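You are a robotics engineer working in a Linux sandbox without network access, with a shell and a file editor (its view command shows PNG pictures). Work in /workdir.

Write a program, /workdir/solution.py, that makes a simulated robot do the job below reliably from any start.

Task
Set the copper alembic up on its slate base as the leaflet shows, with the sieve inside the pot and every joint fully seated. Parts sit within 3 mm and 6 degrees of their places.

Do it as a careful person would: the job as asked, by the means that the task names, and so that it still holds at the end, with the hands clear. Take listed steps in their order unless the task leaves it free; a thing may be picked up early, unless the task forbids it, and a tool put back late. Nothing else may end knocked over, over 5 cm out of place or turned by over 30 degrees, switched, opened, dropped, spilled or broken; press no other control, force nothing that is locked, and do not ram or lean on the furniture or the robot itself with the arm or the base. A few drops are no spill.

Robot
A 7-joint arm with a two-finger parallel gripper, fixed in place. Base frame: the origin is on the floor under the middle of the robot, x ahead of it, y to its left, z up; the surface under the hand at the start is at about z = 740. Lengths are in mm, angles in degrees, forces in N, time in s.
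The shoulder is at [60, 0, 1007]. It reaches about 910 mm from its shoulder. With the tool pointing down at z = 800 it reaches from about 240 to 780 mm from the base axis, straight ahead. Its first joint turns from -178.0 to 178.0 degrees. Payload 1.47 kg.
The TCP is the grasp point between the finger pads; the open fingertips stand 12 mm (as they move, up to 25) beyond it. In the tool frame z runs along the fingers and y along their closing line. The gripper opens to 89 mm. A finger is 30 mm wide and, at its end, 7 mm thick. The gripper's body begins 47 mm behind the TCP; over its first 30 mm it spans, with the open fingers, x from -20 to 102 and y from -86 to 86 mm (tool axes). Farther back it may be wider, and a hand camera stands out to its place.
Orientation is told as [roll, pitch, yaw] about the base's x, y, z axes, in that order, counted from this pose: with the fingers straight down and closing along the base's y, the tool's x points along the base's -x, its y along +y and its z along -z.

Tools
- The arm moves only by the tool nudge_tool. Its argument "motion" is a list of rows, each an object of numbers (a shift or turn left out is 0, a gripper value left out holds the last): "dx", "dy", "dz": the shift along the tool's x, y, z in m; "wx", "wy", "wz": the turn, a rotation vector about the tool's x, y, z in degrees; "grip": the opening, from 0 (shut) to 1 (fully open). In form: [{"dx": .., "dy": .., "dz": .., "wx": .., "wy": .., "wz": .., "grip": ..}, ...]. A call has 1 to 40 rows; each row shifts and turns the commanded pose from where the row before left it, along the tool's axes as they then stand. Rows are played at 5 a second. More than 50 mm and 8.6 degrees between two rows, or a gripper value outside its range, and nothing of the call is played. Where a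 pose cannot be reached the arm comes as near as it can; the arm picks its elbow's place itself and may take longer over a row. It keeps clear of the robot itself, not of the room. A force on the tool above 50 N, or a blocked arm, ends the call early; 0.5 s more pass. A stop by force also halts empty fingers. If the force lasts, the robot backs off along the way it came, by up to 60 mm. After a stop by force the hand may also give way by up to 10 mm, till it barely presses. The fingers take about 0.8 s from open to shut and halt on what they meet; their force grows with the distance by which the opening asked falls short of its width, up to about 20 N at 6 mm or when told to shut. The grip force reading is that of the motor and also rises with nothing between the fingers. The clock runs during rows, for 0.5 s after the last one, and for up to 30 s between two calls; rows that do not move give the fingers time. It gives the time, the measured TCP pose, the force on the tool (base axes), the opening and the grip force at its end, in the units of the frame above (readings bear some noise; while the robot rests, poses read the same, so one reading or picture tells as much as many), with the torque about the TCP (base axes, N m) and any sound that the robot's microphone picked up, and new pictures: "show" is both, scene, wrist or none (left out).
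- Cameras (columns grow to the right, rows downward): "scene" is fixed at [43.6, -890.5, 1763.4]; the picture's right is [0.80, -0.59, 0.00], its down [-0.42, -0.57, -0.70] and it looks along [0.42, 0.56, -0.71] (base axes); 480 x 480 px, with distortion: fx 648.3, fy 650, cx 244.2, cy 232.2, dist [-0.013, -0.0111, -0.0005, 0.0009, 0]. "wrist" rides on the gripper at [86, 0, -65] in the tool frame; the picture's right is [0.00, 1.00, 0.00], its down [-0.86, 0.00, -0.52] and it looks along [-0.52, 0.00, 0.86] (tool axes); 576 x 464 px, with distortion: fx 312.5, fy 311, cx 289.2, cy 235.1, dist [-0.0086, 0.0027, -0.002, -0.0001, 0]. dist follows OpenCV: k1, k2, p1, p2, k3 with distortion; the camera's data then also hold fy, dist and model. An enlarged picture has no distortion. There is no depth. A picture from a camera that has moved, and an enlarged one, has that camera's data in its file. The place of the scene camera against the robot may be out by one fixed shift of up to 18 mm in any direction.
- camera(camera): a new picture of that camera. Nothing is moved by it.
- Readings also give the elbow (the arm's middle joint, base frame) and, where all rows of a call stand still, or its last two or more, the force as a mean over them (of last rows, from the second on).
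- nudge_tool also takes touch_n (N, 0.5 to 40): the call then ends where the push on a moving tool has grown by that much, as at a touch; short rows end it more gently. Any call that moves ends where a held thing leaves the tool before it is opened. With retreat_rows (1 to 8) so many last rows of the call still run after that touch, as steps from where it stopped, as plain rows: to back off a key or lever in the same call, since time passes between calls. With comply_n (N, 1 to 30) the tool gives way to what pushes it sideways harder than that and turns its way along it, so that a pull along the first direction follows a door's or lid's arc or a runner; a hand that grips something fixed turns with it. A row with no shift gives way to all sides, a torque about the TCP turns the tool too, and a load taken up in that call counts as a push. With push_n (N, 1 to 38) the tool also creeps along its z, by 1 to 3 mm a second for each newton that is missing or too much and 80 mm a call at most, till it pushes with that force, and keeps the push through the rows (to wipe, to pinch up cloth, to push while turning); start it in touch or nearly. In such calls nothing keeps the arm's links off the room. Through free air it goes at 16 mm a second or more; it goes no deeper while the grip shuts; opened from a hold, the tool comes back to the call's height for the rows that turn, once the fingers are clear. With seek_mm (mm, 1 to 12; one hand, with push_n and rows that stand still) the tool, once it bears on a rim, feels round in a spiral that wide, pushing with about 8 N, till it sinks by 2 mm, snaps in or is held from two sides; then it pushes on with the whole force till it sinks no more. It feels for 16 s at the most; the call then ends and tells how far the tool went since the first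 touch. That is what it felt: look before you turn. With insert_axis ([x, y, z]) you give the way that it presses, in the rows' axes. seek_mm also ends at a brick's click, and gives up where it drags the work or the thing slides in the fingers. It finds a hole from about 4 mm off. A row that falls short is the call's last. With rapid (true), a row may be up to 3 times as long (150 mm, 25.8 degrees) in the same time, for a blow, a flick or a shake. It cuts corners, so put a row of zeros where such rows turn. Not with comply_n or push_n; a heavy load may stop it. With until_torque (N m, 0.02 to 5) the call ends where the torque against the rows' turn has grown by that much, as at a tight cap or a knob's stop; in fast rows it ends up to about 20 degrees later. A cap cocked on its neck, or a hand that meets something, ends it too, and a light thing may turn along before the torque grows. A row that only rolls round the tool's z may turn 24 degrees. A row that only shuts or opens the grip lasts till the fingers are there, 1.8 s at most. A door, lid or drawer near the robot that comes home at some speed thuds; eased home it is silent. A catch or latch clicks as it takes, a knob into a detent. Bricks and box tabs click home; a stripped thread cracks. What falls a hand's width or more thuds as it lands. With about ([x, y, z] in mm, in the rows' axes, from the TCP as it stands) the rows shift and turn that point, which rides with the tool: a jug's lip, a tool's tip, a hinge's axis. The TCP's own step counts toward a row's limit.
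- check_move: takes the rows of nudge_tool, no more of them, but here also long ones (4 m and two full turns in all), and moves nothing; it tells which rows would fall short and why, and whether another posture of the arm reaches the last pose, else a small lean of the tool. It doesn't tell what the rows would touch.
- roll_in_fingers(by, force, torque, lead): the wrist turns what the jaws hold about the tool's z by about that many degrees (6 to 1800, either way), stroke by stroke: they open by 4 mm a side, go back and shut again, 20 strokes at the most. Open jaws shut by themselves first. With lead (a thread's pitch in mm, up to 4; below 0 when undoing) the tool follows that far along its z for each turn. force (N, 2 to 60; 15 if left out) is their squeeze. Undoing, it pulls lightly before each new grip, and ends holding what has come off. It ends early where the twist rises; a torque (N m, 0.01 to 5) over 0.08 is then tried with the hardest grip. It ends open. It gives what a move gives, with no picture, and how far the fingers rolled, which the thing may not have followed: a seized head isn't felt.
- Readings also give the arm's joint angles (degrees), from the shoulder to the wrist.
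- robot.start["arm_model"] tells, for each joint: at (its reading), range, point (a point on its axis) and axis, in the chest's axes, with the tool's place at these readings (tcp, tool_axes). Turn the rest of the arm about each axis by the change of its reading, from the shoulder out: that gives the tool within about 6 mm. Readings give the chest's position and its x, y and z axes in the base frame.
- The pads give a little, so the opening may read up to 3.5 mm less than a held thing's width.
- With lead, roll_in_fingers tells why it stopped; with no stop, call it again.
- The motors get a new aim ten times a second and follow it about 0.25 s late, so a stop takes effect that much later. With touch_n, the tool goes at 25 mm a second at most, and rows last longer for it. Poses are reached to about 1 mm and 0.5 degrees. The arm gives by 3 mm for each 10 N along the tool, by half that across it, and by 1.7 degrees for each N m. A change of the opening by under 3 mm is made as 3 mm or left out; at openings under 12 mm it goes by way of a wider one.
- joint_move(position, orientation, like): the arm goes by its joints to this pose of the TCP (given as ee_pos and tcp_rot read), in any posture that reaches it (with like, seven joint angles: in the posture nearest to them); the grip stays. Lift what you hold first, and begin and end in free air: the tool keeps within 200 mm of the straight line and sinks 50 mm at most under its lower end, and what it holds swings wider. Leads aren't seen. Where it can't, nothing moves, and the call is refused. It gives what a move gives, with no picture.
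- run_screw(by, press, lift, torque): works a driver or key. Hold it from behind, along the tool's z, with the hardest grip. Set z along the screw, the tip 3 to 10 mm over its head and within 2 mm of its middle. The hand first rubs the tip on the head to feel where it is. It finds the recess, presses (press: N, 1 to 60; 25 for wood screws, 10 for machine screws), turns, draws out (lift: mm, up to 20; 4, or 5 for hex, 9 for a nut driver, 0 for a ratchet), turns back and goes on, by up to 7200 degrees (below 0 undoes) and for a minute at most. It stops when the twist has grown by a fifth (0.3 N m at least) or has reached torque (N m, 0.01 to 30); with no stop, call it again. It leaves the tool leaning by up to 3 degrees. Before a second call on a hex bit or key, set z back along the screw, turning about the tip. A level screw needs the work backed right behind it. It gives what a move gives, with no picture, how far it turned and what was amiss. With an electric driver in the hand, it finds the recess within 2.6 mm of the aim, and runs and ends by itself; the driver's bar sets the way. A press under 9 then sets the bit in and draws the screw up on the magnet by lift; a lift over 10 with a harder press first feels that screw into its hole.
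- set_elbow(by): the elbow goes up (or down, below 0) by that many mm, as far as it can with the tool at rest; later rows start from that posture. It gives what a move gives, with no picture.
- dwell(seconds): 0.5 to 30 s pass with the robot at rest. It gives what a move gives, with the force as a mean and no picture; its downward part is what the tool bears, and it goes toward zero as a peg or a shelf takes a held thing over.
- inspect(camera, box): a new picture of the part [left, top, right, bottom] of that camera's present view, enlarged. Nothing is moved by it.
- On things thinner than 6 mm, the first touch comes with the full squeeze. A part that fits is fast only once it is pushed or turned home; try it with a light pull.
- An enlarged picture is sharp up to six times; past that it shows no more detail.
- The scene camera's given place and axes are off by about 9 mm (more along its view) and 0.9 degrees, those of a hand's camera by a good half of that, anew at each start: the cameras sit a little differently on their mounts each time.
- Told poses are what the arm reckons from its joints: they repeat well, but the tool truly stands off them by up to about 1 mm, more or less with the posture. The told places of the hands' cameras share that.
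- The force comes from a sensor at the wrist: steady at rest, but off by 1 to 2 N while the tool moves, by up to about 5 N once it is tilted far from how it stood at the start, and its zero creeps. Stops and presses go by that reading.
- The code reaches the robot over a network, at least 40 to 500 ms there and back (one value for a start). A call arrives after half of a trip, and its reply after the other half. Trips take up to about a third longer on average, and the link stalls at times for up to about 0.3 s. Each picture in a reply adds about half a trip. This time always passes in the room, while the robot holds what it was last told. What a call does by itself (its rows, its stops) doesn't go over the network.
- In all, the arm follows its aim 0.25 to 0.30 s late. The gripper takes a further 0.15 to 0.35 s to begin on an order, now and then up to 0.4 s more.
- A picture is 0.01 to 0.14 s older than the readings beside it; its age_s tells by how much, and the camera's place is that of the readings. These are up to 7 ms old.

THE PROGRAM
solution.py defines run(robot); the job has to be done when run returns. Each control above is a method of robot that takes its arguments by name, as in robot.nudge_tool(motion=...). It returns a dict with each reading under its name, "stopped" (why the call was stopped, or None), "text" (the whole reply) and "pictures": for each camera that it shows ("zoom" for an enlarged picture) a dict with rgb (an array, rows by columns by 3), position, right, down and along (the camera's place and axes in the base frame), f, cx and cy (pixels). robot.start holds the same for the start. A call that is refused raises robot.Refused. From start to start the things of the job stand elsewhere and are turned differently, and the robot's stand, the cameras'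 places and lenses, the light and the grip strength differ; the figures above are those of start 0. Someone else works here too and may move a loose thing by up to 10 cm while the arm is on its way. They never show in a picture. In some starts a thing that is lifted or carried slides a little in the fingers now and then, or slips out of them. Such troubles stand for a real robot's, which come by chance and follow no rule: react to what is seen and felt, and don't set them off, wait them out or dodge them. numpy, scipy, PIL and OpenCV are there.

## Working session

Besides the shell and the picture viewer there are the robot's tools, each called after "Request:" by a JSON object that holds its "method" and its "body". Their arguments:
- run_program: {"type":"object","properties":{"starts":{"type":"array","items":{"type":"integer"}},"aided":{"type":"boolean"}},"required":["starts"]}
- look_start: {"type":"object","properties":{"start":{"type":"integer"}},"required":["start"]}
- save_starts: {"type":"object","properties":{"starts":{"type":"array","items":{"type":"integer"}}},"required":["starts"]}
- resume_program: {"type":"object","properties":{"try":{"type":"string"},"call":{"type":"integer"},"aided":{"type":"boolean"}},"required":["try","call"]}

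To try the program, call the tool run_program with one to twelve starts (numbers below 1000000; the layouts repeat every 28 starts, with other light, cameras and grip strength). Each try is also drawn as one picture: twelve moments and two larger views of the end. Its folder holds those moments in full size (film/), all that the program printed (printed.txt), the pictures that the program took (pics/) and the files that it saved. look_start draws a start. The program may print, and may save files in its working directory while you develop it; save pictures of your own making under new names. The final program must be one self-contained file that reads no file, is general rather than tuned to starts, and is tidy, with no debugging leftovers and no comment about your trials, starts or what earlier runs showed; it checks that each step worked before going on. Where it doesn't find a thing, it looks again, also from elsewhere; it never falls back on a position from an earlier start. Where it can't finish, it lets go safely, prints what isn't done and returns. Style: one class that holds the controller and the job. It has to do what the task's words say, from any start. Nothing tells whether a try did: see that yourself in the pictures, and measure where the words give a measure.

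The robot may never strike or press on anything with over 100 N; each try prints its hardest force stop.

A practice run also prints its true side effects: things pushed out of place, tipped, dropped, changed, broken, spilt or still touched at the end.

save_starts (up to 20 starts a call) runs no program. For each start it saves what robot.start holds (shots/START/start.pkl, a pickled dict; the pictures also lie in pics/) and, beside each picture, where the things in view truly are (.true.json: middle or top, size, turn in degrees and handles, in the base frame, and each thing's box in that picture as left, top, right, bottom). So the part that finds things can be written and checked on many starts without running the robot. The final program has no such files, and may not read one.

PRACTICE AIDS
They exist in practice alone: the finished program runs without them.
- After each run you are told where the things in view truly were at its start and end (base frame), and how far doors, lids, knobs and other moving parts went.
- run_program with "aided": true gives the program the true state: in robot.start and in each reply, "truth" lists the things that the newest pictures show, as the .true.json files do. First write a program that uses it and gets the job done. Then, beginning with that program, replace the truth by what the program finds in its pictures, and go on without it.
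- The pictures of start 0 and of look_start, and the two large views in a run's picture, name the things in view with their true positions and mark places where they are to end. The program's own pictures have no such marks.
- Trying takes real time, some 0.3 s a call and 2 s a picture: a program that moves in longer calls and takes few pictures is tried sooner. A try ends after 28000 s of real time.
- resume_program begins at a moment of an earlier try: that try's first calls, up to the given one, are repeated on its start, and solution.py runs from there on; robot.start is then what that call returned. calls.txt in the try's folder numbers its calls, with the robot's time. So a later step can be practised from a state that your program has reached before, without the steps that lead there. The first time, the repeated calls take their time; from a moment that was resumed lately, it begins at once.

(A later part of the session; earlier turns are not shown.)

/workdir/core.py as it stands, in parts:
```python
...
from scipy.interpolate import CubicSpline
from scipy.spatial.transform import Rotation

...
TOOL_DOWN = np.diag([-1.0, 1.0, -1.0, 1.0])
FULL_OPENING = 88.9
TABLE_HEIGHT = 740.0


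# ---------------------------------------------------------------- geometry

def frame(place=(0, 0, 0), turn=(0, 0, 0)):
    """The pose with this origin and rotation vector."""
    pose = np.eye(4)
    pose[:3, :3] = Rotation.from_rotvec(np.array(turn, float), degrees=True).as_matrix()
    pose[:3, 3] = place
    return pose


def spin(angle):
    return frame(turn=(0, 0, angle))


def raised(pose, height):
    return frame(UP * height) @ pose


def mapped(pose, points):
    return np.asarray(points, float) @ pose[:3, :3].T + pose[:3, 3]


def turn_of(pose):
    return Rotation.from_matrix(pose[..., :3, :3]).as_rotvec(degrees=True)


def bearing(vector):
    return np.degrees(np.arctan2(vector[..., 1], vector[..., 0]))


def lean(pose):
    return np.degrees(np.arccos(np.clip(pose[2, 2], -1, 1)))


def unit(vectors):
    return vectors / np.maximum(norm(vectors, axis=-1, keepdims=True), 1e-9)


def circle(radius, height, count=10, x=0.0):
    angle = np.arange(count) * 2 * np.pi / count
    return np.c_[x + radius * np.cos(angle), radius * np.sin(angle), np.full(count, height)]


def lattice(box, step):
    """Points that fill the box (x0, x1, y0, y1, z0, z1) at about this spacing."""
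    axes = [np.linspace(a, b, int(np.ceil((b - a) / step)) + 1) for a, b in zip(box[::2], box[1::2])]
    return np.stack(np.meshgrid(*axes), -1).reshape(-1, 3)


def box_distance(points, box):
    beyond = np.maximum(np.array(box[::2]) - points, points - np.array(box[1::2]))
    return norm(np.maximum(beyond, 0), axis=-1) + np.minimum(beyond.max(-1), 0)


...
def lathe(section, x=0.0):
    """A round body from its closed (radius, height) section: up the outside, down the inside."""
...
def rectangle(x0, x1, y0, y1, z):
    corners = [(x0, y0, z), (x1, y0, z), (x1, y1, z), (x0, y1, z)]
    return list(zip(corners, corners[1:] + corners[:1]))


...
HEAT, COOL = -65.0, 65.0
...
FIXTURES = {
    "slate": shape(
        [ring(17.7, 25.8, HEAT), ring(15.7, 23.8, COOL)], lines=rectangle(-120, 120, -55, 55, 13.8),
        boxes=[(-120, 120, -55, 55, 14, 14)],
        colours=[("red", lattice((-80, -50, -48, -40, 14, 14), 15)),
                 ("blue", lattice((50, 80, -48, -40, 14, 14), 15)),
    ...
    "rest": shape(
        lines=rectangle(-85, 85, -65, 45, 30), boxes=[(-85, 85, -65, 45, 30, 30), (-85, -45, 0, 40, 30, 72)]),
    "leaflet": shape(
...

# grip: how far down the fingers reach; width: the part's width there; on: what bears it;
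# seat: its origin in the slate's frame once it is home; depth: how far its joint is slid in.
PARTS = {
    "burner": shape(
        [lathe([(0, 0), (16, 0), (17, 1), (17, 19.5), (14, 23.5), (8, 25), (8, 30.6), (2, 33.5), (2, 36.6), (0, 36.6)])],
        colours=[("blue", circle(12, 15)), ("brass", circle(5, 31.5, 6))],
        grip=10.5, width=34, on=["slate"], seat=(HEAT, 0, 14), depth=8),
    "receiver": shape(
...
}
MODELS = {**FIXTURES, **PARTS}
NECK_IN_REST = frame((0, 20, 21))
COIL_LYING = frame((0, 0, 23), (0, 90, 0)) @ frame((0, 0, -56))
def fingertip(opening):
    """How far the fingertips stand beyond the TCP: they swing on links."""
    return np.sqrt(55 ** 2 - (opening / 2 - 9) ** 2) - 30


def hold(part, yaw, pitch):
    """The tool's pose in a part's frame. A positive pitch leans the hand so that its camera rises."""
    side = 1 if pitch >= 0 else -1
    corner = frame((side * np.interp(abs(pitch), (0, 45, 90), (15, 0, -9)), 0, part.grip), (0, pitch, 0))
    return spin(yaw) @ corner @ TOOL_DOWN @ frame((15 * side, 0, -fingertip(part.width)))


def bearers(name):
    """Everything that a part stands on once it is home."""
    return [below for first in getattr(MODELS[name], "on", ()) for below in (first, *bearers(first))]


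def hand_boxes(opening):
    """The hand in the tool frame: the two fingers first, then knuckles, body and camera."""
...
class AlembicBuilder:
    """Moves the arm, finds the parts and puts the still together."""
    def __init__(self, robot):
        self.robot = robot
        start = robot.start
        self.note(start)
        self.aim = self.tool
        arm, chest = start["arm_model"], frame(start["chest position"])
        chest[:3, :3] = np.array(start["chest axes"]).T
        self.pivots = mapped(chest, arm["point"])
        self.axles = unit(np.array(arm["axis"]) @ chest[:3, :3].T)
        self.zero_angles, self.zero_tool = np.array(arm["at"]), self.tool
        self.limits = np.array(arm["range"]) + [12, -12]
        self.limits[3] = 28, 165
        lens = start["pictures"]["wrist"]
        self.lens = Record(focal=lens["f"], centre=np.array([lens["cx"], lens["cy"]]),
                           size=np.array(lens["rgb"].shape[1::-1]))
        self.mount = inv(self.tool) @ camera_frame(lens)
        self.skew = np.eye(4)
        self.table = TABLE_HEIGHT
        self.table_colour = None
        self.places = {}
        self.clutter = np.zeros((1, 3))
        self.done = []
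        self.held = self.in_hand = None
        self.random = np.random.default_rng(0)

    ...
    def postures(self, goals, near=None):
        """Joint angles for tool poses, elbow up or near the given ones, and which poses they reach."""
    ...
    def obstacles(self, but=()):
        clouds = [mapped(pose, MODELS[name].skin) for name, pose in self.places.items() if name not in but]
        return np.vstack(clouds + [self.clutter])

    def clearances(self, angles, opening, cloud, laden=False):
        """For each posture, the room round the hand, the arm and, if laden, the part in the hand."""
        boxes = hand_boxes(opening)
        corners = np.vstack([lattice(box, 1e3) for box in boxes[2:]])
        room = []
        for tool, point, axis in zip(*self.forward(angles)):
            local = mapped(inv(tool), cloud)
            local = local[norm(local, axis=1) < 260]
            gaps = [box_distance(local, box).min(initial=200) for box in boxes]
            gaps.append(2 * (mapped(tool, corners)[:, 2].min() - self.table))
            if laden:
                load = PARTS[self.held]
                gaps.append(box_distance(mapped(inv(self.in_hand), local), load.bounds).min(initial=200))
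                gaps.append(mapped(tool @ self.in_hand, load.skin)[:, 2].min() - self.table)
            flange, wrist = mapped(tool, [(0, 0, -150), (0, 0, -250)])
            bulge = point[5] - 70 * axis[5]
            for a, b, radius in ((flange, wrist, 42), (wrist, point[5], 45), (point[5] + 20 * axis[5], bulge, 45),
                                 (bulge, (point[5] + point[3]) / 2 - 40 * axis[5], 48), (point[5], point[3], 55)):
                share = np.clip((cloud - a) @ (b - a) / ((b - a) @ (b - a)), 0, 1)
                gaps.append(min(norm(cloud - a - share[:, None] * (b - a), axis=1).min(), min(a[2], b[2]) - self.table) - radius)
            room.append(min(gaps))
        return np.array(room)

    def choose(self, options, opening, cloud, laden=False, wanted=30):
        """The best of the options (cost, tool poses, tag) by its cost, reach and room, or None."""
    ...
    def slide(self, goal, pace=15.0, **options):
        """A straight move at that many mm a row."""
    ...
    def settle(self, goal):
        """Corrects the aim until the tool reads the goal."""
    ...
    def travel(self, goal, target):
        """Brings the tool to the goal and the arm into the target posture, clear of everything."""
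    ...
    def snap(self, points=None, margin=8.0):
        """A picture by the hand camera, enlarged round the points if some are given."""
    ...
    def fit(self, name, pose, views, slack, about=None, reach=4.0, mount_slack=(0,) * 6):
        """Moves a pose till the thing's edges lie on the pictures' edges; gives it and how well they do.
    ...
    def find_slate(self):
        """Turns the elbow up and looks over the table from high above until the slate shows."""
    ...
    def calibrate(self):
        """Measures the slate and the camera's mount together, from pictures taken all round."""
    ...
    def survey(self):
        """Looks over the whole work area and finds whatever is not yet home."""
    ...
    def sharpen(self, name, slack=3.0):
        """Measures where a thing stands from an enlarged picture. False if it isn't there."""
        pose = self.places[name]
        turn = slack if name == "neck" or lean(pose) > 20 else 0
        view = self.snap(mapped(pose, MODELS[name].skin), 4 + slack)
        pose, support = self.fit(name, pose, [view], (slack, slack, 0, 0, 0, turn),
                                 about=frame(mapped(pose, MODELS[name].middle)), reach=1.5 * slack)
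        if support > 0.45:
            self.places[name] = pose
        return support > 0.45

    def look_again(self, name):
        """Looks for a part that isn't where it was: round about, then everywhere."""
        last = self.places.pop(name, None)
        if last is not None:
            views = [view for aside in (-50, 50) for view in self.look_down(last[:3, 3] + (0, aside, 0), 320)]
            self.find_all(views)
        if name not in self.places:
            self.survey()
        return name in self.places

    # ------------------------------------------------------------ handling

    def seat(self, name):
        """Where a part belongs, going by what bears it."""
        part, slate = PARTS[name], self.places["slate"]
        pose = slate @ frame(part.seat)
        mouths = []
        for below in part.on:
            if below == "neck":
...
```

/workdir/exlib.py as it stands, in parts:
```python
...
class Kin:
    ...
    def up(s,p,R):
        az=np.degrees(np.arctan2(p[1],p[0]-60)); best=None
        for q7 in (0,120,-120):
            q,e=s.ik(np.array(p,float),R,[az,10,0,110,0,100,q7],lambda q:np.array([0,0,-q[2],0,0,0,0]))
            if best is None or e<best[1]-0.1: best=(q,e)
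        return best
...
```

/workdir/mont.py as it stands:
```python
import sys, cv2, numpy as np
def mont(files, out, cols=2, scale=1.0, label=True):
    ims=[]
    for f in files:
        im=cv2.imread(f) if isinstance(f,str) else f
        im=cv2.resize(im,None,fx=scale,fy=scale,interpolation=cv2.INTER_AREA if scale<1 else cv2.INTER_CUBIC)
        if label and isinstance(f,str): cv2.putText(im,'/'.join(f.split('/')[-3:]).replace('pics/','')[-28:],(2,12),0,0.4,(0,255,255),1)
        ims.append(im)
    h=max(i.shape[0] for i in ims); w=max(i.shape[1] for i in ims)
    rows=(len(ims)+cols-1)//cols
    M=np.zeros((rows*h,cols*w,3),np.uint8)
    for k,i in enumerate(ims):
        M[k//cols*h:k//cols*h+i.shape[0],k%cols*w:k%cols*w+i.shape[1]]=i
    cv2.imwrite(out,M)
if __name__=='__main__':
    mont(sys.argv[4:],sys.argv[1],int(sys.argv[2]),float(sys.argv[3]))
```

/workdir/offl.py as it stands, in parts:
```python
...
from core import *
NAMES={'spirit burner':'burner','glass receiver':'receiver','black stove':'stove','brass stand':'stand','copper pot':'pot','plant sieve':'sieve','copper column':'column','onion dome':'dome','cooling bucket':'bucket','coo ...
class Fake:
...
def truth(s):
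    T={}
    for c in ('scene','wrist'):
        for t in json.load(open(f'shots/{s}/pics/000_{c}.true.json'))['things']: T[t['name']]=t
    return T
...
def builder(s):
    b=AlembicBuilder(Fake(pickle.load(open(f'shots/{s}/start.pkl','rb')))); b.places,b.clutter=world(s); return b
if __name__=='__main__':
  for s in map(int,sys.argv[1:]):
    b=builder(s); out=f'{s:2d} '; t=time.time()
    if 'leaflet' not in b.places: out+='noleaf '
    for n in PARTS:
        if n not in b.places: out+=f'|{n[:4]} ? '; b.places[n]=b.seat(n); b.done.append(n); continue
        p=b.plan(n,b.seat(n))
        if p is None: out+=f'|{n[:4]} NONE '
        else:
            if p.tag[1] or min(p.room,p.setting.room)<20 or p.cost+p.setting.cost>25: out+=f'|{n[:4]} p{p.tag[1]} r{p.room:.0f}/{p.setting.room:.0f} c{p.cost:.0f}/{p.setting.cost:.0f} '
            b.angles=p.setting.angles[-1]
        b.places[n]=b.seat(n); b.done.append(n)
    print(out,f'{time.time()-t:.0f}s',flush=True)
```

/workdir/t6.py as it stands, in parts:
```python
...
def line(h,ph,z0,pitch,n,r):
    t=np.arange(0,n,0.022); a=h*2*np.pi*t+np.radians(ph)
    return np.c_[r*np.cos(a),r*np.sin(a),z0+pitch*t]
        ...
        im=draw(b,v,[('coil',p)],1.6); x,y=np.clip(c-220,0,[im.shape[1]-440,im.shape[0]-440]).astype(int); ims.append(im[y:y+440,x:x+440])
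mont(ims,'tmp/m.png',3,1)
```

```bash
cd /workdir; cat > t8.py <<'E'
from offl import *
import matplotlib; matplotlib.use('Agg')
E
python3 -c "import matplotlib" ; cat > t8.py <<'E'
from offl import *
from mont import mont
ims=[]
for s,N in ((2,'coil'),(3,'coil'),(19,'coil'),(22,'coil'),(20,'thermometer'),(26,'dome'),(0,'thermometer'),(10,'sieve'),(8,'coil')):
    b=builder(s)
    for n in PARTS:
        if n==N: break
        b.places[n]=b.seat(n); b.done.append(n)
    S=inv(b.places['slate']); im=np.full((330,480,3),255,np.uint8)
    c0=mapped(S,b.places[N][:3,3])
    f=lambda p:(int(240+(p[0]-c0[0])),int(165-(p[1]-c0[1])))
    cl=mapped(S,b.obstacles())
    for p in cl[np.argsort(cl[:,2])]: cv2.circle(im,f(p),2,(int(255-min(p[2],255)),int(min(p[2]*2,255))//2,int(min(p[2],255))),-1)
    for p in mapped(S@b.places[N],PARTS[N].skin): cv2.circle(im,f(p),1,(0,200,0),-1)
    cv2.line(im,f(c0),f(c0+60*unit(mapped(S,(0,0,740))-c0)),(0,0,0)); cv2.putText(im,f'{s} {N} {norm(b.places[N][:2,3]):.0f}',(2,12),0,0.5,(0,0,0))
    ims.append(im)
    if N=='coil':
      for pitch in (90,-90,75,-75,60,-60,45,-45):
        part,pose=PARTS[N],b.places[N]
        for yaw in bearing(pose[2,:3])+np.array([0,180]):
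            g=pose@hold(part,yaw,pitch)
            if g[2,2]<-0.6:
                q,ok=b.postures([g]); print(s,pitch,ok,q.round()[0],b.clearances(q,40,b.obstacles(but=[N])).round())
mont(ims,'tmp/m.png',3,0.9)
E
python3 t8.py
```

```text
2 90 [ True] [  29.   46.   -0.   81.   -0.   53. -136.] [-15.]
2 -90 [ True] [29. 46.  0. 81.  0. 53. 44.] [-15.]
2 75 [ True] [  35.   40.   -5.   96.  -14.   34. -122.] [-16.]
2 -75 [ True] [ 35.  40.  -5.  96. -14.  34.  58.] [-16.]
2 60 [ True] [ 45.  38. -14. 105. -39.  23. -95.] [-11.]
2 -60 [ True] [ 45.  38. -14. 105. -39.  23.  85.] [-11.]
2 45 [ True] [ 49.  40. -16. 106. -75.  26. -59.] [-35.]
2 -45 [ True] [ 49.  40. -16. 106. -75.  26. 121.] [-35.]
3 90 [ True] [ 25.  20.  -0. 125.  -0.  35. -58.] [-2.]
3 -90 [ True] [ 25.  20.   0. 125.   0.  35. 122.] [0.]
3 75 [ True] [ 33.  26.  -2. 115. -14.  49. -42.] [-5.]
3 -75 [ True] [ 33.  26.  -2. 115. -14.  49. 138.] [-4.]
3 60 [ True] [ 39.  35.  -4. 102. -22.  66. -35.] [-25.]
3 -60 [ True] [ 39.  35.  -4. 102. -22.  66. 145.] [-25.]
3 45 [ True] [ 44.  46.  -5.  88. -26.  82. -31.] [-33.]
3 -45 [ True] [ 44.  46.  -5.  88. -26.  82. 149.] [-33.]
19 90 [ True] [ 46.  14.   0. 135.   0.  31. -14.] [-4.]
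19 -90 [ True] [ 57.  14. -10. 135.   5.  31. 163.] [-4.]
19 75 [ True] [ 48.  23.  -1. 119.  -4.  53. -10.] [-29.]
19 -75 [ True] [ 68.  24. -21. 119.   6.  53. 163.] [-29.]
19 60 [ True] [ 50.  35.  -1. 101.  -5.  74.  -8.] [-35.]
19 -60 [ True] [ 68.  37. -22. 101.   7.  74. 163.] [-35.]
19 45 [ True] [51. 50. -1. 80. -6. 95. -8.] [-31.]
19 -45 [ True] [ 66.  52. -22.  80.   7.  95. 163.] [-31.]
22 90 [ True] [  24.   38.    0.   96.    0.   46. -132.] [-16.]
22 -90 [ True] [24. 37. -0. 97. -0. 46. 48.] [-16.]
22 75 [ True] [  32.   33.   -5.  108.  -17.   31. -114.] [-10.]
22 -75 [ True] [ 32.  33.  -5. 108. -18.  31.  66.] [-10.]
22 60 [ True] [ 41.  32. -13. 113. -47.  24. -83.] [-14.]
22 -60 [ True] [ 41.  32. -13. 114. -47.  24.  97.] [-14.]
22 45 [ True] [ 44.  34. -12. 114. -78.  32. -51.] [-27.]
22 -45 [ True] [ 44.  34. -12. 114. -79.  32. 129.] [-27.]
8 90 [ True] [ 33.  63.   0.  51.   0.  66. -59.] [4.]
8 -90 [ True] [ 33.  63.  -0.  50.  -0.  66. 121.] [4.]
8 75 [False] [ 40.  76. -13.  28.  -0.  83. -56.] [-5.]
8 -75 [False] [ 40.  76. -13.  28.  -0.  83. 124.] [10.]
8 60 [False] [ 47.  78. -25.  28.  -0.  88. -54.] [-5.]
8 -60 [False] [ 47.  78. -25.  28.  -0.  88. 126.] [22.]
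8 45 [False] [ 53.  82. -36.  28.   0.  92. -55.] [-2.]
8 -45 [False] [ 53.  82. -36.  28.   0.  92. 125.] [18.]Traceback (most recent call last):
  File "<string>", line 1, in <module>
    import matplotlib
ModuleNotFoundError: No module named 'matplotlib'
```

View /workdir/tmp/m.png

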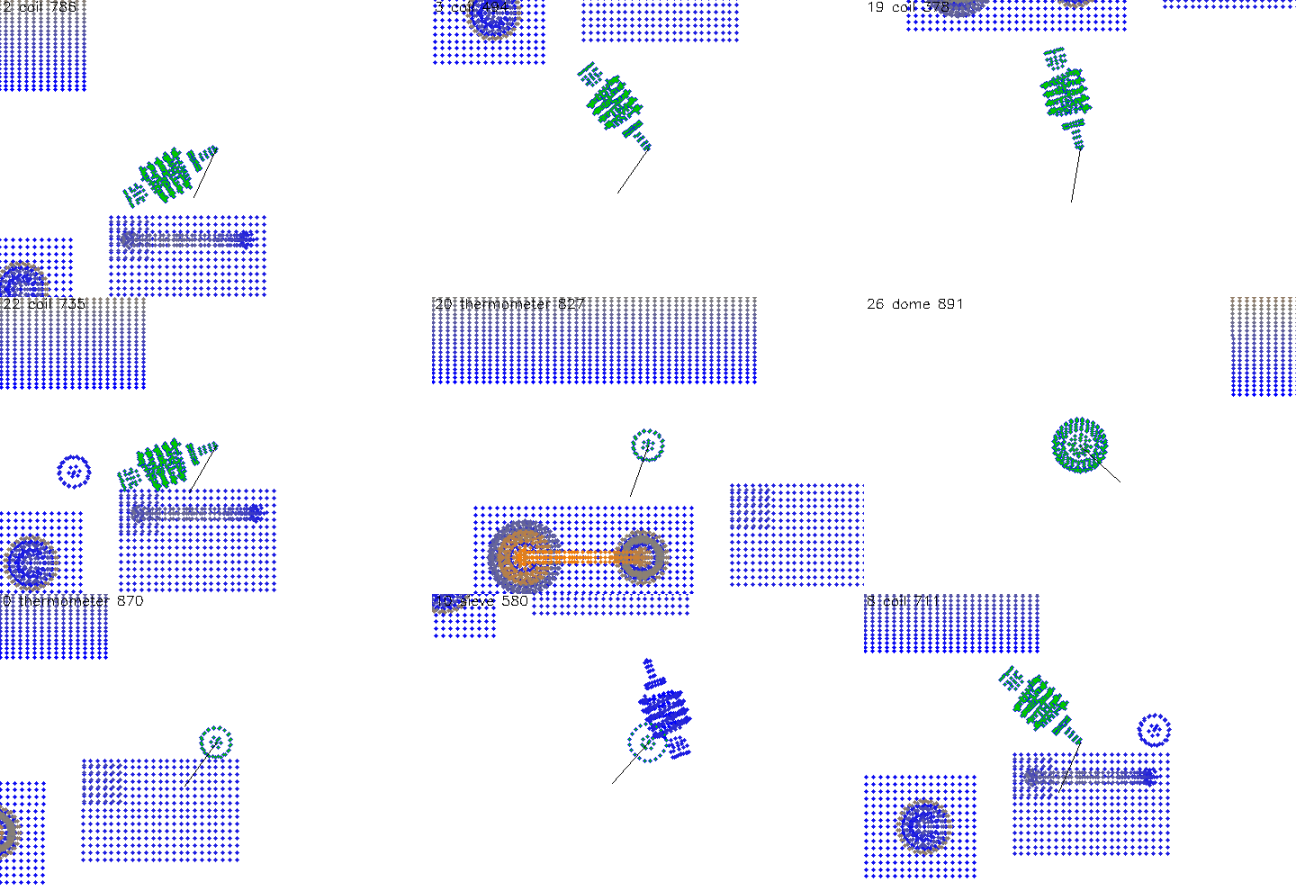

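```bash
cd /workdir; python3 - <<'E'
import re
s=open('core.py').read()
s=re.sub(r'grip=([\d.]+), width=([\d.]+)',r'grips=[(\1, \2)]',s)
s=s.replace('grips=[(99, 20)]','grips=[(98, 20), (47, 46), (-6, 7)]')
s=s.replace('''# grip: how far down the fingers reach; width: the part's width there; on: what bears it;
''','''# grips: how far down the fingers reach and the part's width there, the first being the one to fit it by;
# on: what bears it; ''').replace("# on: what bears it; # seat:","# on: what bears it; seat:")
a=s.index('def hold('); b=s.index('def bearers')
s=s[:a]+'''def hold(height, width, yaw, pitch):
    """A grip, with the tool's pose in the part's frame. A positive pitch leans the camera upward."""
    side = 1 if pitch >= 0 else -1
    corner = frame((side * np.interp(abs(pitch), (0, 45, 90), (15, 0, -9)), 0, height), (0, pitch, 0))
    return Record(tool=spin(yaw) @ corner @ TOOL_DOWN @ frame((15 * side, 0, -fingertip(width))), width=width)


'''+s[b:]
s=s.replace('''MODELS = {**FIXTURES''','''STEPS = [("burner", "receiver"), ("stove", "stand"), ("pot", "bucket"), ("sieve", "coil"), ("column",), ("dome",),
         ("neck",), ("thermometer",)]
MODELS = {**FIXTURES''')
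s=s.replace('NECK_IN_REST = frame((0, 20, 21))','NECK_IN_REST = frame((0, 60, 21))\nTHERMOMETER_IN_REST = frame((-40, 0, 11))\nCOIL_IN_REST = frame((35, 0, 4))')
s=s.replace('''lines=rectangle(-85, 85, -65, 45, 30), boxes=[(-85, 85, -65, 45, 30, 30), (-85, -45, 0, 40, 30, 72)]),''',
'''[lathe([(2.8, 24), (4, 24), (4, 30), (2.8, 30)], -40), lathe([(4.2, 24), (6, 24), (6, 30), (4.2, 30)], 35)],
        lines=rectangle(-85, 85, -25, 85, 30), boxes=[(-85, 85, -25, 85, 30, 30), (-85, -45, 40, 80, 30, 72)]),''')
s=s.replace("        self.held = self.in_hand = None\n","        self.held = self.in_hand = self.held_width = None\n")
a=s.index('    # ------------------------------------------------------------ handling')
s=s[:a]+'''    # ------------------------------------------------------------ planning

    def home(self, name):
        """The poses in which a part is home, going by where its bearers were seen."""
        part = PARTS[name]
        pose = self.places["slate"] @ frame(part.seat)
        mouths = [mapped(self.places[below], (HEAT * (below == "neck"), 0, PARTS[below].height))
                  for below in part.on if below in self.done]
        if len(mouths) == 2:
            pose[:3, :3] = spin(bearing(mouths[1] - mouths[0]))[:3, :3]
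        if mouths:
            pose[:2, 3] = np.mean(mouths, axis=0)[:2]
        poses = [pose] if name == "neck" else [pose @ spin(yaw) for yaw in range(0, 360, 15)]
        return Record(poses=poses, on=part.on, below=bearers(name), depth=part.depth, grips=part.grips[:1])

    def berth(self, name):
        """Poses in which a part can wait where it is easy to take: in the rest, or on a clear spot."""
        part, pose, slate = PARTS[name], self.places[name], self.places["slate"]
        if name == "thermometer":
            poses = [self.places["rest"] @ THERMOMETER_IN_REST @ spin(yaw) for yaw in range(0, 360, 15)]
            return Record(poses=poses, on=["rest"], below=["rest"], depth=part.depth, grips=part.grips)
        spots = mapped(slate, lattice((-360, 240, -120, -20, 0, 0), 20))
        room = cKDTree(self.obstacles(but=[name])[:, :2]).query(spots[:, :2])[0]
        spot = spots[np.argmax(np.minimum(room, 130) - 0.2 * np.abs(norm(spots[:, :2], axis=1) - 500))]
        lifted = frame(-mapped(pose, part.middle) * (1, 1, 0)) @ pose
        yaws = range(0, 360, 15) if lean(pose) < 20 else [bearing(-slate[:3, 1]) - bearing(pose[:3, 2])]
        poses = [frame(spot * (1, 1, 0)) @ spin(yaw) @ lifted for yaw in yaws]
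        poses = [raised(p, self.table - mapped(p, part.skin)[:, 2].min()) for p in poses]
        return Record(poses=poses, on=[], below=[], depth=20, grips=part.grips)

    def plan_taking(self, name, height, width, pitch):
        """Poses above, at and after a grip with this pitch, or None."""
        part, pose = PARTS[name], self.places[name]
        yaws = np.arange(0, 360, 15)
        if name == "neck":
            yaws = (0, 180)
        elif lean(pose) > 20:
            yaws = bearing(pose[2, :3]) + np.array([0, -18, 18, 180, 162, 198])
        tips = np.vstack([lattice(box, 1e3) for box in hand_boxes(width + GAPE)[:2] + hand_boxes(width)[:2]])
        options = []
        for yaw in yaws:
            grip = hold(height, width, yaw, pitch)
            grasp = pose @ grip.tool
            if lean(grasp) > 118 and mapped(grasp, tips)[:, 2].min() > self.table + 4:
                back = 55 + max(mapped(pose, part.skin)[:, 2].max() - grasp[2, 3], 0)
                options.append((0.3 * (180 - lean(grasp)) + 30 * abs(grasp[2, 1]),
                                [grasp @ frame((0, 0, -back)), grasp, raised(grasp, LIFT)], grip))
        return self.choose(options, width + GAPE, self.obstacles(but=[name]))

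    def plan_setting(self, name, target, in_hand, width):
        """Poses beside, above, at and after the target, or None."""
        options = []
        for index, seat in enumerate(target.poses):
            goal = seat @ inv(in_hand)
            aside = -unit(goal[:3, 0] * (1, 1, 0)) * (PARTS[name].bounds[3] + 32) * (lean(goal) > 125)
            options.append((0, [raised(frame(aside) @ goal, target.depth + 35), raised(goal, target.depth + 10),
                                goal, raised(goal, 60)], index))
        return self.choose(options, width + GAPE, self.obstacles(but=[name, *target.below]))

    def plan(self, name, target):
        """The way to take a part that also lets it be set on the target, or None."""
        tilt = lean(self.places[name])
        best = None
        for pitch in sorted(PITCHES, key=lambda pitch: abs(abs(pitch) - tilt)):
            for height, width in target.grips:
                extra = 10 * (pitch > 70)
                if best and best.cost < extra + 0.3 * abs(abs(pitch) - tilt):
                    continue
                taking = self.plan_taking(name, height, width, pitch)
                setting = taking and self.plan_setting(name, target, inv(taking.tag.tool), width)
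                if setting:
                    taking.cost += extra + setting.cost
                    best = taking if best is None or taking.cost < best.cost else best
        return best

    def hemmed_in(self):
        """The loose parts that will be hard to take when their turn comes, the towers being in the way."""
        now, names = dict(self.places), []
        for name in itertools.chain(*STEPS):
            if name in self.places and name not in self.done and name != "neck":
                plan = self.plan(name, self.home(name))
                if plan is None or plan.room < TIGHT:
                    names.append((name, plan.room if plan else 0))
            self.places[name] = self.home(name).poses[0]
        self.places = now
        return names

    # ------------------------------------------------------------ handling

    def take(self, name, plan):
        """Grips a part and lifts it. False if it isn't in the hand afterwards."""
        grip = plan.tag
        self.grip(grip.width + GAPE)
        if not self.travel(plan.poses[0], plan.angles[0]) or not self.sharpen(name):
            return False
        above = self.places[name] @ grip.tool @ inv(plan.poses[1]) @ plan.poses[0]
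        self.slide(above)
        if self.slide(self.places[name] @ grip.tool, pace=3, touch_n=5) and self.sharpen(name, 1.5):
            self.settle(self.places[name] @ grip.tool)
            self.grip(0)
            if abs(self.opening - grip.width + 1) < 4:
                self.held, self.held_width, self.in_hand = name, grip.width, inv(self.tool) @ self.places.pop(name)
                self.in_hand[1, 3] = 0
                self.still_held()
                self.slide(raised(self.aim, LIFT), pace=6)
                return self.still_held()
            self.grip(grip.width + GAPE)
        self.slide(above)
        return False

    def still_held(self):
        """Checks the grip and measures how the part sits in it."""
        if self.opening < self.held_width - 6:
            self.held = None
            return False
        pose = self.tool @ self.in_hand
        view = self.snap(mapped(pose, PARTS[self.held].skin), 10)
        about = self.tool @ frame((0, 0, fingertip(self.held_width) - 8))
        pose, support = self.fit(self.held, pose, [view], (2, 0.5, 3, 0.5, 3, 0), about=about, reach=6)
        return True

    def put(self, name, where):
        """Lowers the part in the hand onto its seat and lets go once it is felt to be home."""
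        target = where()
        plan = self.plan_setting(name, target, self.in_hand, self.held_width)
        if plan is None or not self.travel(plan.poses[0], plan.angles[0]) or not self.still_held():
            return False
        if lean(self.tool) > 125:
            for below in target.on:
                self.sharpen(below, 1.5)
        goal = where().poses[plan.tag] @ inv(self.in_hand)
        self.slide(raised(goal, target.depth + 6), pace=8)
        self.settle(self.aim)
        self.slide(raised(goal, -8), pace=1.2, touch_n=4)
        self.places[name] = self.tool @ self.in_hand
        self.held = None
        self.grip(self.held_width + GAPE)
        self.slide(raised(self.tool, 60), pace=8)
        return self.sharpen(name, 2) or True

    def set_aside(self, name, room):
        """Moves a part to where it is easy to take, if there is more room for that than given."""
        target = self.berth(name)
        plan = self.plan(name, target)
        return plan is not None and plan.room > room + 3 and self.take(name, plan) and self.put(name, lambda: target)

    def install(self, name):
        for _ in range(4):
            if name not in self.places and not self.look_again(name):
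                continue
            plan = self.plan(name, self.home(name))
            if (plan is None or plan.room < TIGHT) and name != "neck" and self.set_aside(name, plan.room if plan else 0):
                continue
            if plan and self.take(name, plan) and self.put(name, lambda: self.home(name)):
                self.done.append(name)
                return True
            if self.held:
                return False
            self.look_again(name)
        return False

    def difficulty(self, name):
        plan = name in self.places and self.plan(name, self.home(name))
        return plan.cost if plan else np.inf

    def assemble(self):
        if not (self.find_slate() and self.calibrate()):
            return
        self.survey()
        for name, room in self.hemmed_in():
            self.set_aside(name, room)
        for step in STEPS:
            if not all(self.install(name) for name in sorted(step, key=self.difficulty)):
                return

    def build(self):
        self.assemble()
        missing = [name for name in PARTS if name not in self.done]
        print("Not set up: " + ", ".join(missing) if missing else "The alembic is set up.")


def run(robot):
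    AlembicBuilder(robot).build()
'''
s=s.replace('from scipy.spatial.transform','from scipy.spatial import cKDTree\nfrom scipy.spatial.transform')
s=s.replace('TABLE_HEIGHT = 740.0\n','''TABLE_HEIGHT = 740.0
GAPE = 14.0  # how much wider than a part the fingers open
LIFT = 45.0  # how far a part is lifted straight up
TIGHT = 12.0  # with less room than this round the hand, a part is first moved elsewhere
PITCHES = (0, 12, -12, 24, -24, 36, -36, 48, -48, 60, -60, 75, -75, 90, -90, 102, -102)
''')
open('core.py','w').write(s)
s=open('offl.py').read()
s=s[:s.index("if __name__")]+'''if __name__=='__main__':
  for s in map(int,sys.argv[1:]):
    b=builder(s); out=f'{s:2d} '; t=time.time()
    d=lambda p:'NONE' if p is None else f"w{p.tag.width} lean{180-lean(p.poses[1]):.0f} r{p.room:.0f} c{p.cost:.0f}"
    def aside(n,room):
        global out
        tg=b.berth(n); p=b.plan(n,tg); out+=f'|aside {n} r{room:.0f} {d(p)} '
        if p and p.room>room+3: b.places[n]=tg.poses[0]; out+='moved '
    for n,room in b.hemmed_in(): aside(n,room)
    for step in STEPS:
      for n in sorted(step,key=b.difficulty):
        p=b.plan(n,b.home(n))
        if p is None or p.room<TIGHT: aside(n,p.room if p else 0); p=b.plan(n,b.home(n))
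        if p is None or p.room<20 or p.cost>30 or n=='coil': out+=f'|{n} {d(p)} '
        b.places[n]=b.home(n).poses[0]; b.done.append(n)
    print(out,f'{time.time()-t:.0f}s',flush=True)
'''
open('offl.py','w').write(s)
E
export OMP_NUM_THREADS=1 OPENBLAS_NUM_THREADS=1; (python3 offl.py $(seq 0 13) > tmp/p1.txt 2>&1 &  python3 offl.py $(seq 14 27) > tmp/p2.txt 2>&1; wait); cat tmp/p1.txt tmp/p2.txt
```

```text
 0 |aside thermometer r6 NONE |coil w20 lean0 r33 c17 |aside thermometer r6 w34 lean36 r6 c65 |thermometer w34 lean36 r6 c64  14s
 1 |aside coil r6 w20 lean0 r6 c50 |aside coil r6 w20 lean0 r6 c50 |coil w20 lean0 r6 c55  13s
 2 |aside coil r0 w7 lean15 r14 c89 moved |coil w20 lean0 r53 c9  11s
 3 |aside coil r6 w46 lean0 r31 c13 moved |receiver w30 lean0 r17 c14 |coil w20 lean0 r57 c11  31s
 4 |coil w20 lean0 r25 c9  10s
 5 |coil w20 lean0 r19 c21  13s
 6 |coil w20 lean0 r57 c8  15s
 7 |bucket w59 lean36 r18 c28 |coil w20 lean0 r33 c0  10s
 8 |aside coil r10 w20 lean12 r10 c47 |aside thermometer r12 w34 lean12 r13 c54 |aside coil r10 w20 lean12 r10 c43 |coil w20 lean12 r10 c46 |aside thermometer r12 w34 lean0 r12 c29 |thermometer w34 lean0 r12 c28  26s
 9 |sieve w14 lean0 r19 c10 |coil w20 lean0 r21 c17 |thermometer w34 lean0 r16 c16  32s
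10 |aside sieve r4 w14 lean24 r4 c67 |aside coil r6 w7 lean0 r36 c3 moved |coil w20 lean0 r57 c9 |thermometer w34 lean12 r17 c19  36s
11 |coil w20 lean0 r57 c8  12s
12 |coil w20 lean0 r18 c31  13s
13 |coil w20 lean0 r27 c9  16s
14 |aside coil r10 w20 lean0 r7 c51 |receiver w30 lean0 r18 c15 |aside coil r10 w7 lean0 r39 c8 moved |coil w20 lean0 r57 c11  23s
15 |coil w20 lean0 r28 c9  11s
16 |burner w34 lean12 r13 c29 |coil w20 lean0 r54 c7  19s
17 |coil w20 lean0 r30 c8  11s
18 |coil w20 lean0 r30 c0  11s
19 |aside sieve r9 w14 lean12 r9 c53 |aside coil r7 w7 lean0 r55 c12 moved |coil w20 lean0 r51 c8 |aside sieve r9 w14 lean12 r9 c53 |sieve w14 lean12 r9 c52 |thermometer w34 lean12 r15 c23  50s
20 |aside thermometer r0 w34 lean24 r33 c19 moved |coil w20 lean0 r57 c11 |neck w11 lean36 r39 c32 |aside thermometer r2 w34 lean12 r2 c70 |thermometer w34 lean12 r2 c69  29s
21 |coil w20 lean0 r28 c8  9s
22 |aside coil r0 w7 lean0 r4 c68 moved |coil w20 lean0 r57 c11  27s
23 |coil w20 lean0 r33 c16 |column w48.5 lean60 r17 c41  29s
24 |coil w20 lean0 r24 c15  15s
25 |aside receiver r11 w30 lean0 r11 c39 |aside receiver r11 w30 lean0 r11 c39 |receiver w30 lean0 r11 c39 |coil w20 lean0 r36 c9  27s
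26 |coil w20 lean0 r25 c11  10s
27 |coil w20 lean0 r22 c16  8s
```

```bash
cd /workdir; python3 - <<'E'
s=open('core.py').read()
s=s.replace('grips=[(19, 34)]','grips=[(23.5, 34)]')
s=s.replace('''            gaps = [box_distance(local, box).min(initial=200) for box in boxes]
''','''            gaps = [box_distance(local, box).min(initial=200) * gain for box, gain in zip(boxes, gains)]
''')
s=s.replace('''        room = []
        for tool, point, axis''','''        gains = np.r_[2.5, 2.5, 1.5, 1.5, np.ones(len(boxes) - 4)]
        room = []
        for tool, point, axis''')
open('core.py','w').write(s)
E
cat > dev_tail.py <<'E'

# ======================= development wrapper
import pickle, traceback, time
NAMES={'spirit burner':'burner','glass receiver':'receiver','black stove':'stove','brass stand':'stand','copper pot':'pot','plant sieve':'sieve','copper column':'column','onion dome':'dome','cooling bucket':'bucket','cooling coil':'coil','swan neck':'neck','dial thermometer':'thermometer','slate alembic base':'slate','alembic leaflet':'leaflet'}
DBG=open('dbg.txt','w')
def say(*a): print(*a,file=DBG,flush=True)
def r1(v): return np.round(np.array(v,float),1).tolist()
class Spy:
    def __init__(s,robot): s.r=robot; s.start=robot.start; s.Refused=robot.Refused; s.truth={}; s.n=0; s.t=0; s.fresh={}; s.eat(robot.start)
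    def eat(s,r):
        s.t=r.get('time',s.t)
        if r.get('truth'):
            s.fresh={NAMES.get(t['name'],t['name']):t for t in r['truth']}; s.truth.update(s.fresh)
    def __getattr__(s,k):
        def f(**kw):
            r=getattr(s.r,k)(**kw); s.n+=1; s.eat(r)
            if r.get('stopped'): say('   STOP',s.n,k,r['stopped'],'F',r.get('force'),'w',r.get('grip_width'))
            if 'sound' in r.get('text','').lower() : say('   SOUND',s.n,[l for l in r['text'].split('\n') if 'sound' in l.lower()])
            return r
        return f
def pose_of(n,t):
    c=np.array(t['centre'],float)
    if n=='leaflet': return frame((c[0],c[1],740))@spin(t['yaw'])@frame((0,-96.5,0),(54,0,0))
    if n=='coil' and t['tilt']>45: return frame((c[0],c[1],740))@spin(t['yaw']-90)@COIL_LYING
    return frame((c[0],c[1],t['foot_top_z'][0]))@spin(t['yaw'])
class Dev(AlembicBuilder):
    def __init__(s,robot):
        s.log=[]; s.stack=[]; super().__init__(Spy(robot))
    def tr(s,n,pose):
        t=s.robot.fresh.get(n)
        if not t or n not in PARTS: return ''
        return f"err {r1(mapped(pose,(0,0,PARTS[n].height/2))-t['centre'])} tilt {lean(pose):.1f}/{t['tilt']}"
    def snap(s,*a,**k):
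        v=super().snap(*a,**k); v.index=len(s.log)
        s.log.append(dict(tool=s.tool,opening=s.opening,held=s.held,in_hand=s.in_hand,places=dict(s.places),skew=s.skew,stack=list(s.stack),truth=s.robot.fresh,call=s.robot.n,done=list(s.done),told=v.told,focal=v.focal,centre=v.centre))
        return v
    def fit(s,name,pose,views,*a,**k):
        p,u=super().fit(name,pose,views,*a,**k)
        if s.stack and s.stack[-1][0] in ('sharpen','still_held','calibrate','confirm','inspect_all'):
            m=MODELS[name].middle
            d=mapped(p,m)-mapped(pose,m)
            say('  '*len(s.stack),'fit',name,[v.index for v in views],f'u{u:.2f} d',r1(d@s.tool[:3,:3] if s.held==name else d),r1(turn_of(p@inv(pose))),s.tr(name,p))
        return p,u
if CHEAT:
    def search(s,name,views,*a,**k):
        T=s.robot.truth
        return pose_of('neck',T['neck'])@frame((-250+4,-55-3,-21))
    def find_all(s,views):
        T=s.robot.truth
        for n in T:
            if n in MODELS and n!='slate' and n not in s.done: s.places[n]=frame((1,-1,0))@pose_of(n,T[n]) if n!='leaflet' else pose_of(n,T[n])
        s.places.setdefault('rest',s.places['neck']@inv(NECK_IN_REST))
        cl=[np.array(t['centre'])*[1,1,0]+[0,0,740]+np.vstack([circle(t['size'][0]/2,z) for z in (10,40,t['size'][2])]) for k,t in T.items() if 'bottle' in k]
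        s.clutter=np.vstack(cl+[np.zeros((1,3))])
    Dev.search=search; Dev.find_all=find_all
def traced(name):
    base=getattr(AlembicBuilder,name)
    def f(s,*a,**k):
        tag=a[0] if a and isinstance(a[0],str) else ''
        quiet=name in QUIET
        if not quiet: say('  '*len(s.stack)+f'> {name} {tag} call {s.robot.n} t {s.robot.t:.0f}')
        s.stack.append((name,tag))
        try: r=base(s,*a,**k)
        finally: s.stack.pop()
        if name=='plan': x=r and f'w{r.tag.width} lean{180-lean(r.poses[1]):.0f} r{r.room:.0f} c{r.cost:.0f} q{np.round(r.angles[1]).tolist()}'
        elif name=='slide':
            if 'touch_n' in k and (not r or s.held): say('  '*len(s.stack)+f'  touch: {r} off goal {r1((s.tool-a[0])[:3,3])} F {r1(s.force)} call {s.robot.n}')
            return r
        else: x=r if isinstance(r,(bool,np.bool_,list,type(None),str)) else ''
        if name=='plan' and s.stack[-1:] and s.stack[-1][0] not in('install','set_aside'): return r
        if not quiet or not r or name=='plan': say('  '*len(s.stack)+f'< {name} {tag} {x} w{s.opening}')
        if name=='calibrate': say('   skew',r1(s.skew[:3,3]),np.round(turn_of(s.skew),2),'slate',r1(s.places['slate'][:3,3]),bearing(s.places['slate'][:3,0]).round(2))
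        return r
    setattr(Dev,name,f)
QUIET=('sharpen','still_held','travel','plan','slide','swing','difficulty','confirm')
for n in ('find_slate','calibrate','survey','look_again','hemmed_in','take','put','set_aside','install','inspect_all','give_up')+QUIET:
    if hasattr(AlembicBuilder,n): traced(n)
def run(robot):
    d=Dev(robot); t=time.process_time()
    try: d.build()
    except Exception: say(traceback.format_exc()); print('CRASH',traceback.format_exc()[-300:])
    say('end calls',d.robot.n,'t',d.robot.t,'cpu',time.process_time()-t)
    pickle.dump(dict(log=d.log,start={k:v for k,v in robot.start.items()},skew=d.skew,places=d.places),open('log.pkl','wb'))
E
cat > mk.sh <<'E'
#!/bin/bash
# usage: mk.sh CHEAT(0/1)
( cat core.py; echo; echo "CHEAT=${1:-0}"; cat dev_tail.py ) > solution.py; python3 -m py_compile solution.py
E
chmod +x mk.sh; ./mk.sh 1
```

```text
(no output)
```

Request:
{"method": "run_program", "body": {"starts": [4], "aided": true}}

```text
start 4: the program ran to its end; ended at 310 s after 201 calls; force stops 0; side effects: none; picture: runs/008_start4/film.png
truly, at the start (base frame, mm): spirit burner middle [656.0, 286.0, 758.0], turned -147.0 degrees; glass receiver middle [370.0, -242.0, 760.0], turned -74.0 degrees; black stove middle [633.0, -97.0, 766.0], turned 147.0 degrees; brass stand middle [491.0, 273.0, 773.0], turned -117.0 degrees; copper pot middle [501.0, 126.0, 774.0], turned -85.0 degrees; plant sieve middle [390.0, -85.0, 756.0], turned 101.0 degrees; copper column middle [380.0, 143.0, 763.0], turned -4.0 degrees; onion dome middle [385.0, 61.0, 769.0], turned 174.0 degrees; cooling bucket middle [389.0, -364.0, 776.0], turned -141.0 degrees; cooling coil middle [650.0, -316.0, 763.0], turned 9.0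 degrees; swan neck middle [565.0, -340.0, 803.0], turned -90.0 degrees; dial thermometer middle [395.0, -179.0, 757.0], turned 43.0 degrees; blue capped bottle middle [370.0, 374.0, 777.0], turned -90.0 degrees; pink capped bottle middle [434.0, 374.0, 777.0], turned -90.0 degrees; slate alembic base middle [510.0, -90.0, 751.0], turned -90.0 degrees; orange capped bottle middle [370.0, 437.0, 777.0], turned -90.0 degrees
truly, at the end (base frame, mm): spirit burner middle [510.0, -26.0, 772.0], turned -165.0 degrees; glass receiver middle [511.0, -156.0, 774.0], turned -45.0 degrees; black stove middle [633.0, -97.0, 766.0], turned 147.0 degrees; brass stand middle [509.0, -156.0, 787.0], turned -165.0 degrees; copper pot middle [501.0, 126.0, 774.0], turned -85.0 degrees; plant sieve middle [390.0, -85.0, 756.0], turned 101.0 degrees; copper column middle [380.0, 143.0, 763.0], turned -4.0 degrees; onion dome middle [385.0, 61.0, 769.0], turned 174.0 degrees; cooling bucket middle [389.0, -364.0, 776.0], turned -141.0 degrees; cooling coil middle [650.0, -316.0, 763.0], turned 9.0 degrees; swan neck middle [565.0, -340.0, 803.0], turned -90.0 degrees; dial thermometer middle [395.0, -179.0, 757.0], turned 43.0 degrees; slate alembic base middle [510.0, -90.0, 751.0], turned -90.0 degrees; alembic leaflet middle [827.0, -153.0, 873.0], turned -91.0 degrees
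Not set up: stove, pot, bucket, sieve, coil, column, dome, neck, thermometer
```

```bash
cd /workdir; cat runs/008_start4/dbg.txt | cut -c1-220
```

```text
> find_slate  call 0 t 0
< find_slate  True w88.8
> calibrate  call 4 t 7
   fit slate [1] u0.80 d [1.3, 2.7, -0.7] [0.0, 0.0, 0.3] 
   fit slate [2] u0.88 d [0.2, 2.3, 0.1] [0.0, 0.0, 0.2] 
   fit slate [3] u0.85 d [3.8, 0.2, 0.8] [0.0, 0.0, 0.1] 
   fit slate [4] u0.83 d [6.8, 1.4, 0.1] [0.0, 0.0, -0.0] 
   fit slate [5] u0.85 d [2.4, 1.4, -2.4] [0.0, 0.0, 0.2] 
   fit slate [6] u0.85 d [1.5, 5.7, -0.9] [0.0, 0.0, -0.1] 
   fit slate [7] u0.83 d [3.5, 7.7, 0.2] [0.0, 0.0, 0.1] 
   fit slate [1, 2, 3, 4, 5, 6, 7] u0.84 d [0.1, -0.1, -0.3] [0.0, 0.0, -0.4] 
   fit slate [1, 2, 3, 4, 5, 6, 7] u0.84 d [0.0, -0.0, -0.0] [0.0, 0.0, -0.1] 
< calibrate  True w88.8
   skew [-4.5, -4.0, -1.5] [-0.28  0.43  0.46] slate [511.0, -90.1, 740.2] -90.19
> survey  call 27 t 47
< survey  None w88.8
> hemmed_in  call 54 t 86
< hemmed_in  [] w88.8
> install receiver call 54 t 86
  < plan receiver w30 lean0 r31 c0 q[-38.0, 8.0, 0.0, 145.0, 0.0, 28.0, 81.0] w88.8
  > take receiver call 54 t 86
       fit receiver [16] u0.50 d [0.5, 1.2, 0.0] [0.0, 0.0, -0.0] err [1.5, 0.2, 0.0] tilt 0.0/0
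       fit receiver [17] u0.57 d [0.2, -0.1, 0.0] [0.0, 0.0, -0.0] err [1.6, 0.1, 0.0] tilt 0.0/0
       fit receiver [18] u0.63 d [1.1, -0.2, -1.0] [1.3, -1.0, -0.0] err [0.7, -1.3, 1.0] tilt 1.6/0
       fit receiver [19] u0.61 d [0.8, -0.2, -0.8] [1.9, -1.0, 0.0] err [1.3, -0.6, 1.0] tilt 2.2/0
  < take receiver True w30.0
  > put receiver call 68 t 109
       fit receiver [20] u0.72 d [0.8, -0.5, -0.5] [1.4, -0.2, 0.0] err [1.2, -0.3, 0.4] tilt 1.3/0
       fit slate [21] u0.76 d [0.4, -0.0, 0.0] [0.0, 0.0, 0.0] 
   STOP 77 nudge_tool stopped in row 15: the force on the tool changed by as much as was asked; the commanded pose now lies on the row's line, as far along as the tool got F [-0.2, 0.5, 1.1] w 30.0
      touch: False off goal [0.3, 0.2, 8.0] F [-0.2, 0.5, 1.1] call 77
       fit receiver [22] u0.52 d [0.0, -0.2, 0.0] [-0.0, 0.0, -0.0] err [0.5, 0.9, 0.2] tilt 0.2/0
  < put receiver True w44.1
< install receiver True w44.1
> install burner call 81 t 129
  < plan burner w34 lean0 r52 c0 q[25.0, 51.0, 0.0, 74.0, 0.0, 55.0, 67.0] w44.1
  > take burner call 81 t 129
       fit burner [23] u0.58 d [-1.5, 2.0, 0.0] [0.0, 0.0, 0.0] err [-0.5, 1.0, -1.2] tilt 0.0/0
       fit burner [24] u0.52 d [-0.2, 0.4, 0.0] [0.0, 0.0, 0.0] err [-0.7, 1.4, -1.2] tilt 0.0/0
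       fit burner [25] u0.60 d [-0.3, 0.4, 0.2] [0.6, 0.8, 0.0] err [-0.5, 2.1, -2.4] tilt 1.0/0
       fit burner [26] u0.57 d [-0.4, 0.2, 0.1] [0.7, 0.7, -0.0] err [-1.0, 1.9, -2.2] tilt 1.0/0
  < take burner True w33.6
  > put burner call 98 t 154
       fit burner [27] u0.56 d [-0.2, -0.1, -0.1] [0.8, 0.5, 0.0] err [0.0, 0.8, -2.7] tilt 1.0/0
       fit slate [28] u0.82 d [-0.7, 0.3, 0.0] [0.0, 0.0, 0.0] 
   STOP 107 nudge_tool stopped in row 14: the force on the tool changed by as much as was asked; the commanded pose now lies on the row's line, as far along as the tool got F [0.4, 0.5, 0.6] w 33.6
      touch: False off goal [-0.3, 0.3, 7.2] F [0.4, 0.5, 0.6] call 107
       fit burner [29] u0.62 d [-0.1, -0.5, 0.0] [0.0, 0.0, -0.0] err [0.6, 1.0, -1.8] tilt 0.0/0
  < put burner True w48.3
< install burner True w48.3
> install stand call 111 t 175
  < plan stand w55 lean0 r68 c1 q[32.0, 21.0, 0.0, 119.0, 0.0, 41.0, 59.0] w48.3
  > take stand call 111 t 175
       fit stand [30] u0.61 d [-1.0, 1.8, 0.0] [0.0, 0.0, 0.0] err [0.0, 0.8, 0.0] tilt 0.0/0
       fit stand [31] u0.59 d [-0.0, 0.4, 0.0] [0.0, 0.0, 0.0] err [0.0, 1.1, 0.0] tilt 0.0/0
       fit stand [32] u0.62 d [0.7, 0.1, -0.9] [0.1, 0.4, 0.0] err [0.4, 0.5, 0.9] tilt 0.4/0
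       fit stand [33] u0.69 d [0.4, 0.2, -0.6] [0.1, 0.5, 0.0] err [-0.4, 0.8, 1.1] tilt 0.5/0
  < take stand True w54.8
  > put stand call 127 t 198
       fit stand [34] u0.61 d [0.9, 0.1, -0.7] [0.4, 0.2, 0.0] err [1.1, 0.2, 0.7] tilt 0.5/0
       fit slate [35] u0.77 d [0.5, -0.2, 0.0] [0.0, 0.0, 0.0] 
   STOP 137 nudge_tool stopped in row 3: the force on the tool changed by as much as was asked; the commanded pose now lies on the row's line, as far along as the tool got F [-0.3, 1.0, 1.1] w 54.8
      touch: False off goal [-0.6, 0.4, 7.7] F [-0.3, 1.0, 1.1] call 137
       fit stand [36] u0.57 d [-0.4, -0.2, 0.0] [0.0, -0.0, -0.0] err [1.2, 1.2, -0.1] tilt 0.1/0
  < put stand True w68.9
< install stand True w68.9
> install stove call 141 t 227
  < plan stove w59 lean0 r34 c0 q[-10.0, 34.0, 0.0, 100.0, 0.0, 46.0, 53.0] w68.9
  > take stove call 141 t 227
       fit stove [37] u0.49 d [-0.4, 1.9, 0.0] [0.0, 0.0, -0.0] err [0.6, 0.9, 0.0] tilt 0.0/0
       fit stove [38] u0.44 d [0.1, 0.1, 0.0] [0.0, 0.0, -0.0] err [0.7, 1.0, 0.0] tilt 0.0/0
    < sharpen stove False w72.9
  < take stove False w72.9
  > look_again stove call 150 t 241
  < look_again stove True w72.9
  < plan stove w59 lean0 r34 c0 q[-10.0, 34.0, 0.0, 100.0, 0.0, 46.0, 38.0] w72.9
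  > take stove call 157 t 250
       fit stove [41] u0.45 d [-0.5, 1.7, 0.0] [0.0, 0.0, -0.0] err [0.5, 0.7, 0.0] tilt 0.0/0
    < sharpen stove False w72.9
  < take stove False w72.9
  > look_again stove call 162 t 256
  < look_again stove True w72.9
  < plan stove w59 lean0 r53 c0 q[-10.0, 34.0, 0.0, 100.0, 0.0, 46.0, -7.0] w72.9
  > take stove call 168 t 264
       fit stove [44] u0.48 d [-0.7, 1.3, 0.0] [0.0, 0.0, -0.0] err [0.3, 0.3, 0.0] tilt 0.0/0
       fit stove [45] u0.44 d [-0.1, -0.0, 0.0] [0.0, 0.0, -0.0] err [0.2, 0.3, 0.0] tilt 0.0/0
    < sharpen stove False w72.9
  < take stove False w72.9
  > look_again stove call 177 t 278
  < look_again stove True w72.9
  < plan stove w59 lean0 r53 c0 q[-10.0, 34.0, 0.0, 100.0, 0.0, 46.0, -7.0] w72.9
  > take stove call 184 t 286
       fit stove [48] u0.48 d [-0.8, 1.3, 0.0] [0.0, 0.0, -0.0] err [0.2, 0.3, 0.0] tilt 0.0/0
       fit stove [49] u0.44 d [-0.0, 0.2, 0.0] [0.0, 0.0, -0.0] err [0.2, 0.5, 0.0] tilt 0.0/0
    < sharpen stove False w72.9
  < take stove False w72.9
  > look_again stove call 193 t 301
  < look_again stove True w72.9
< install stove False w72.9
end calls 201 t 310.3 cpu 11.743912207
```

```bash
cd /workdir; sed -i 's/support > 0.45/support > 0.33/' core.py; python3 - <<'E'
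s=open('/workdir/dev_tail.py').read()
s=s.replace("if r.get('stopped'): say","if r.get('stopped') and 'as much as was asked' not in r['stopped']: say")
open('/workdir/dev_tail.py','w').write(s)
E
./mk.sh 1
```

```text
(no output)
```

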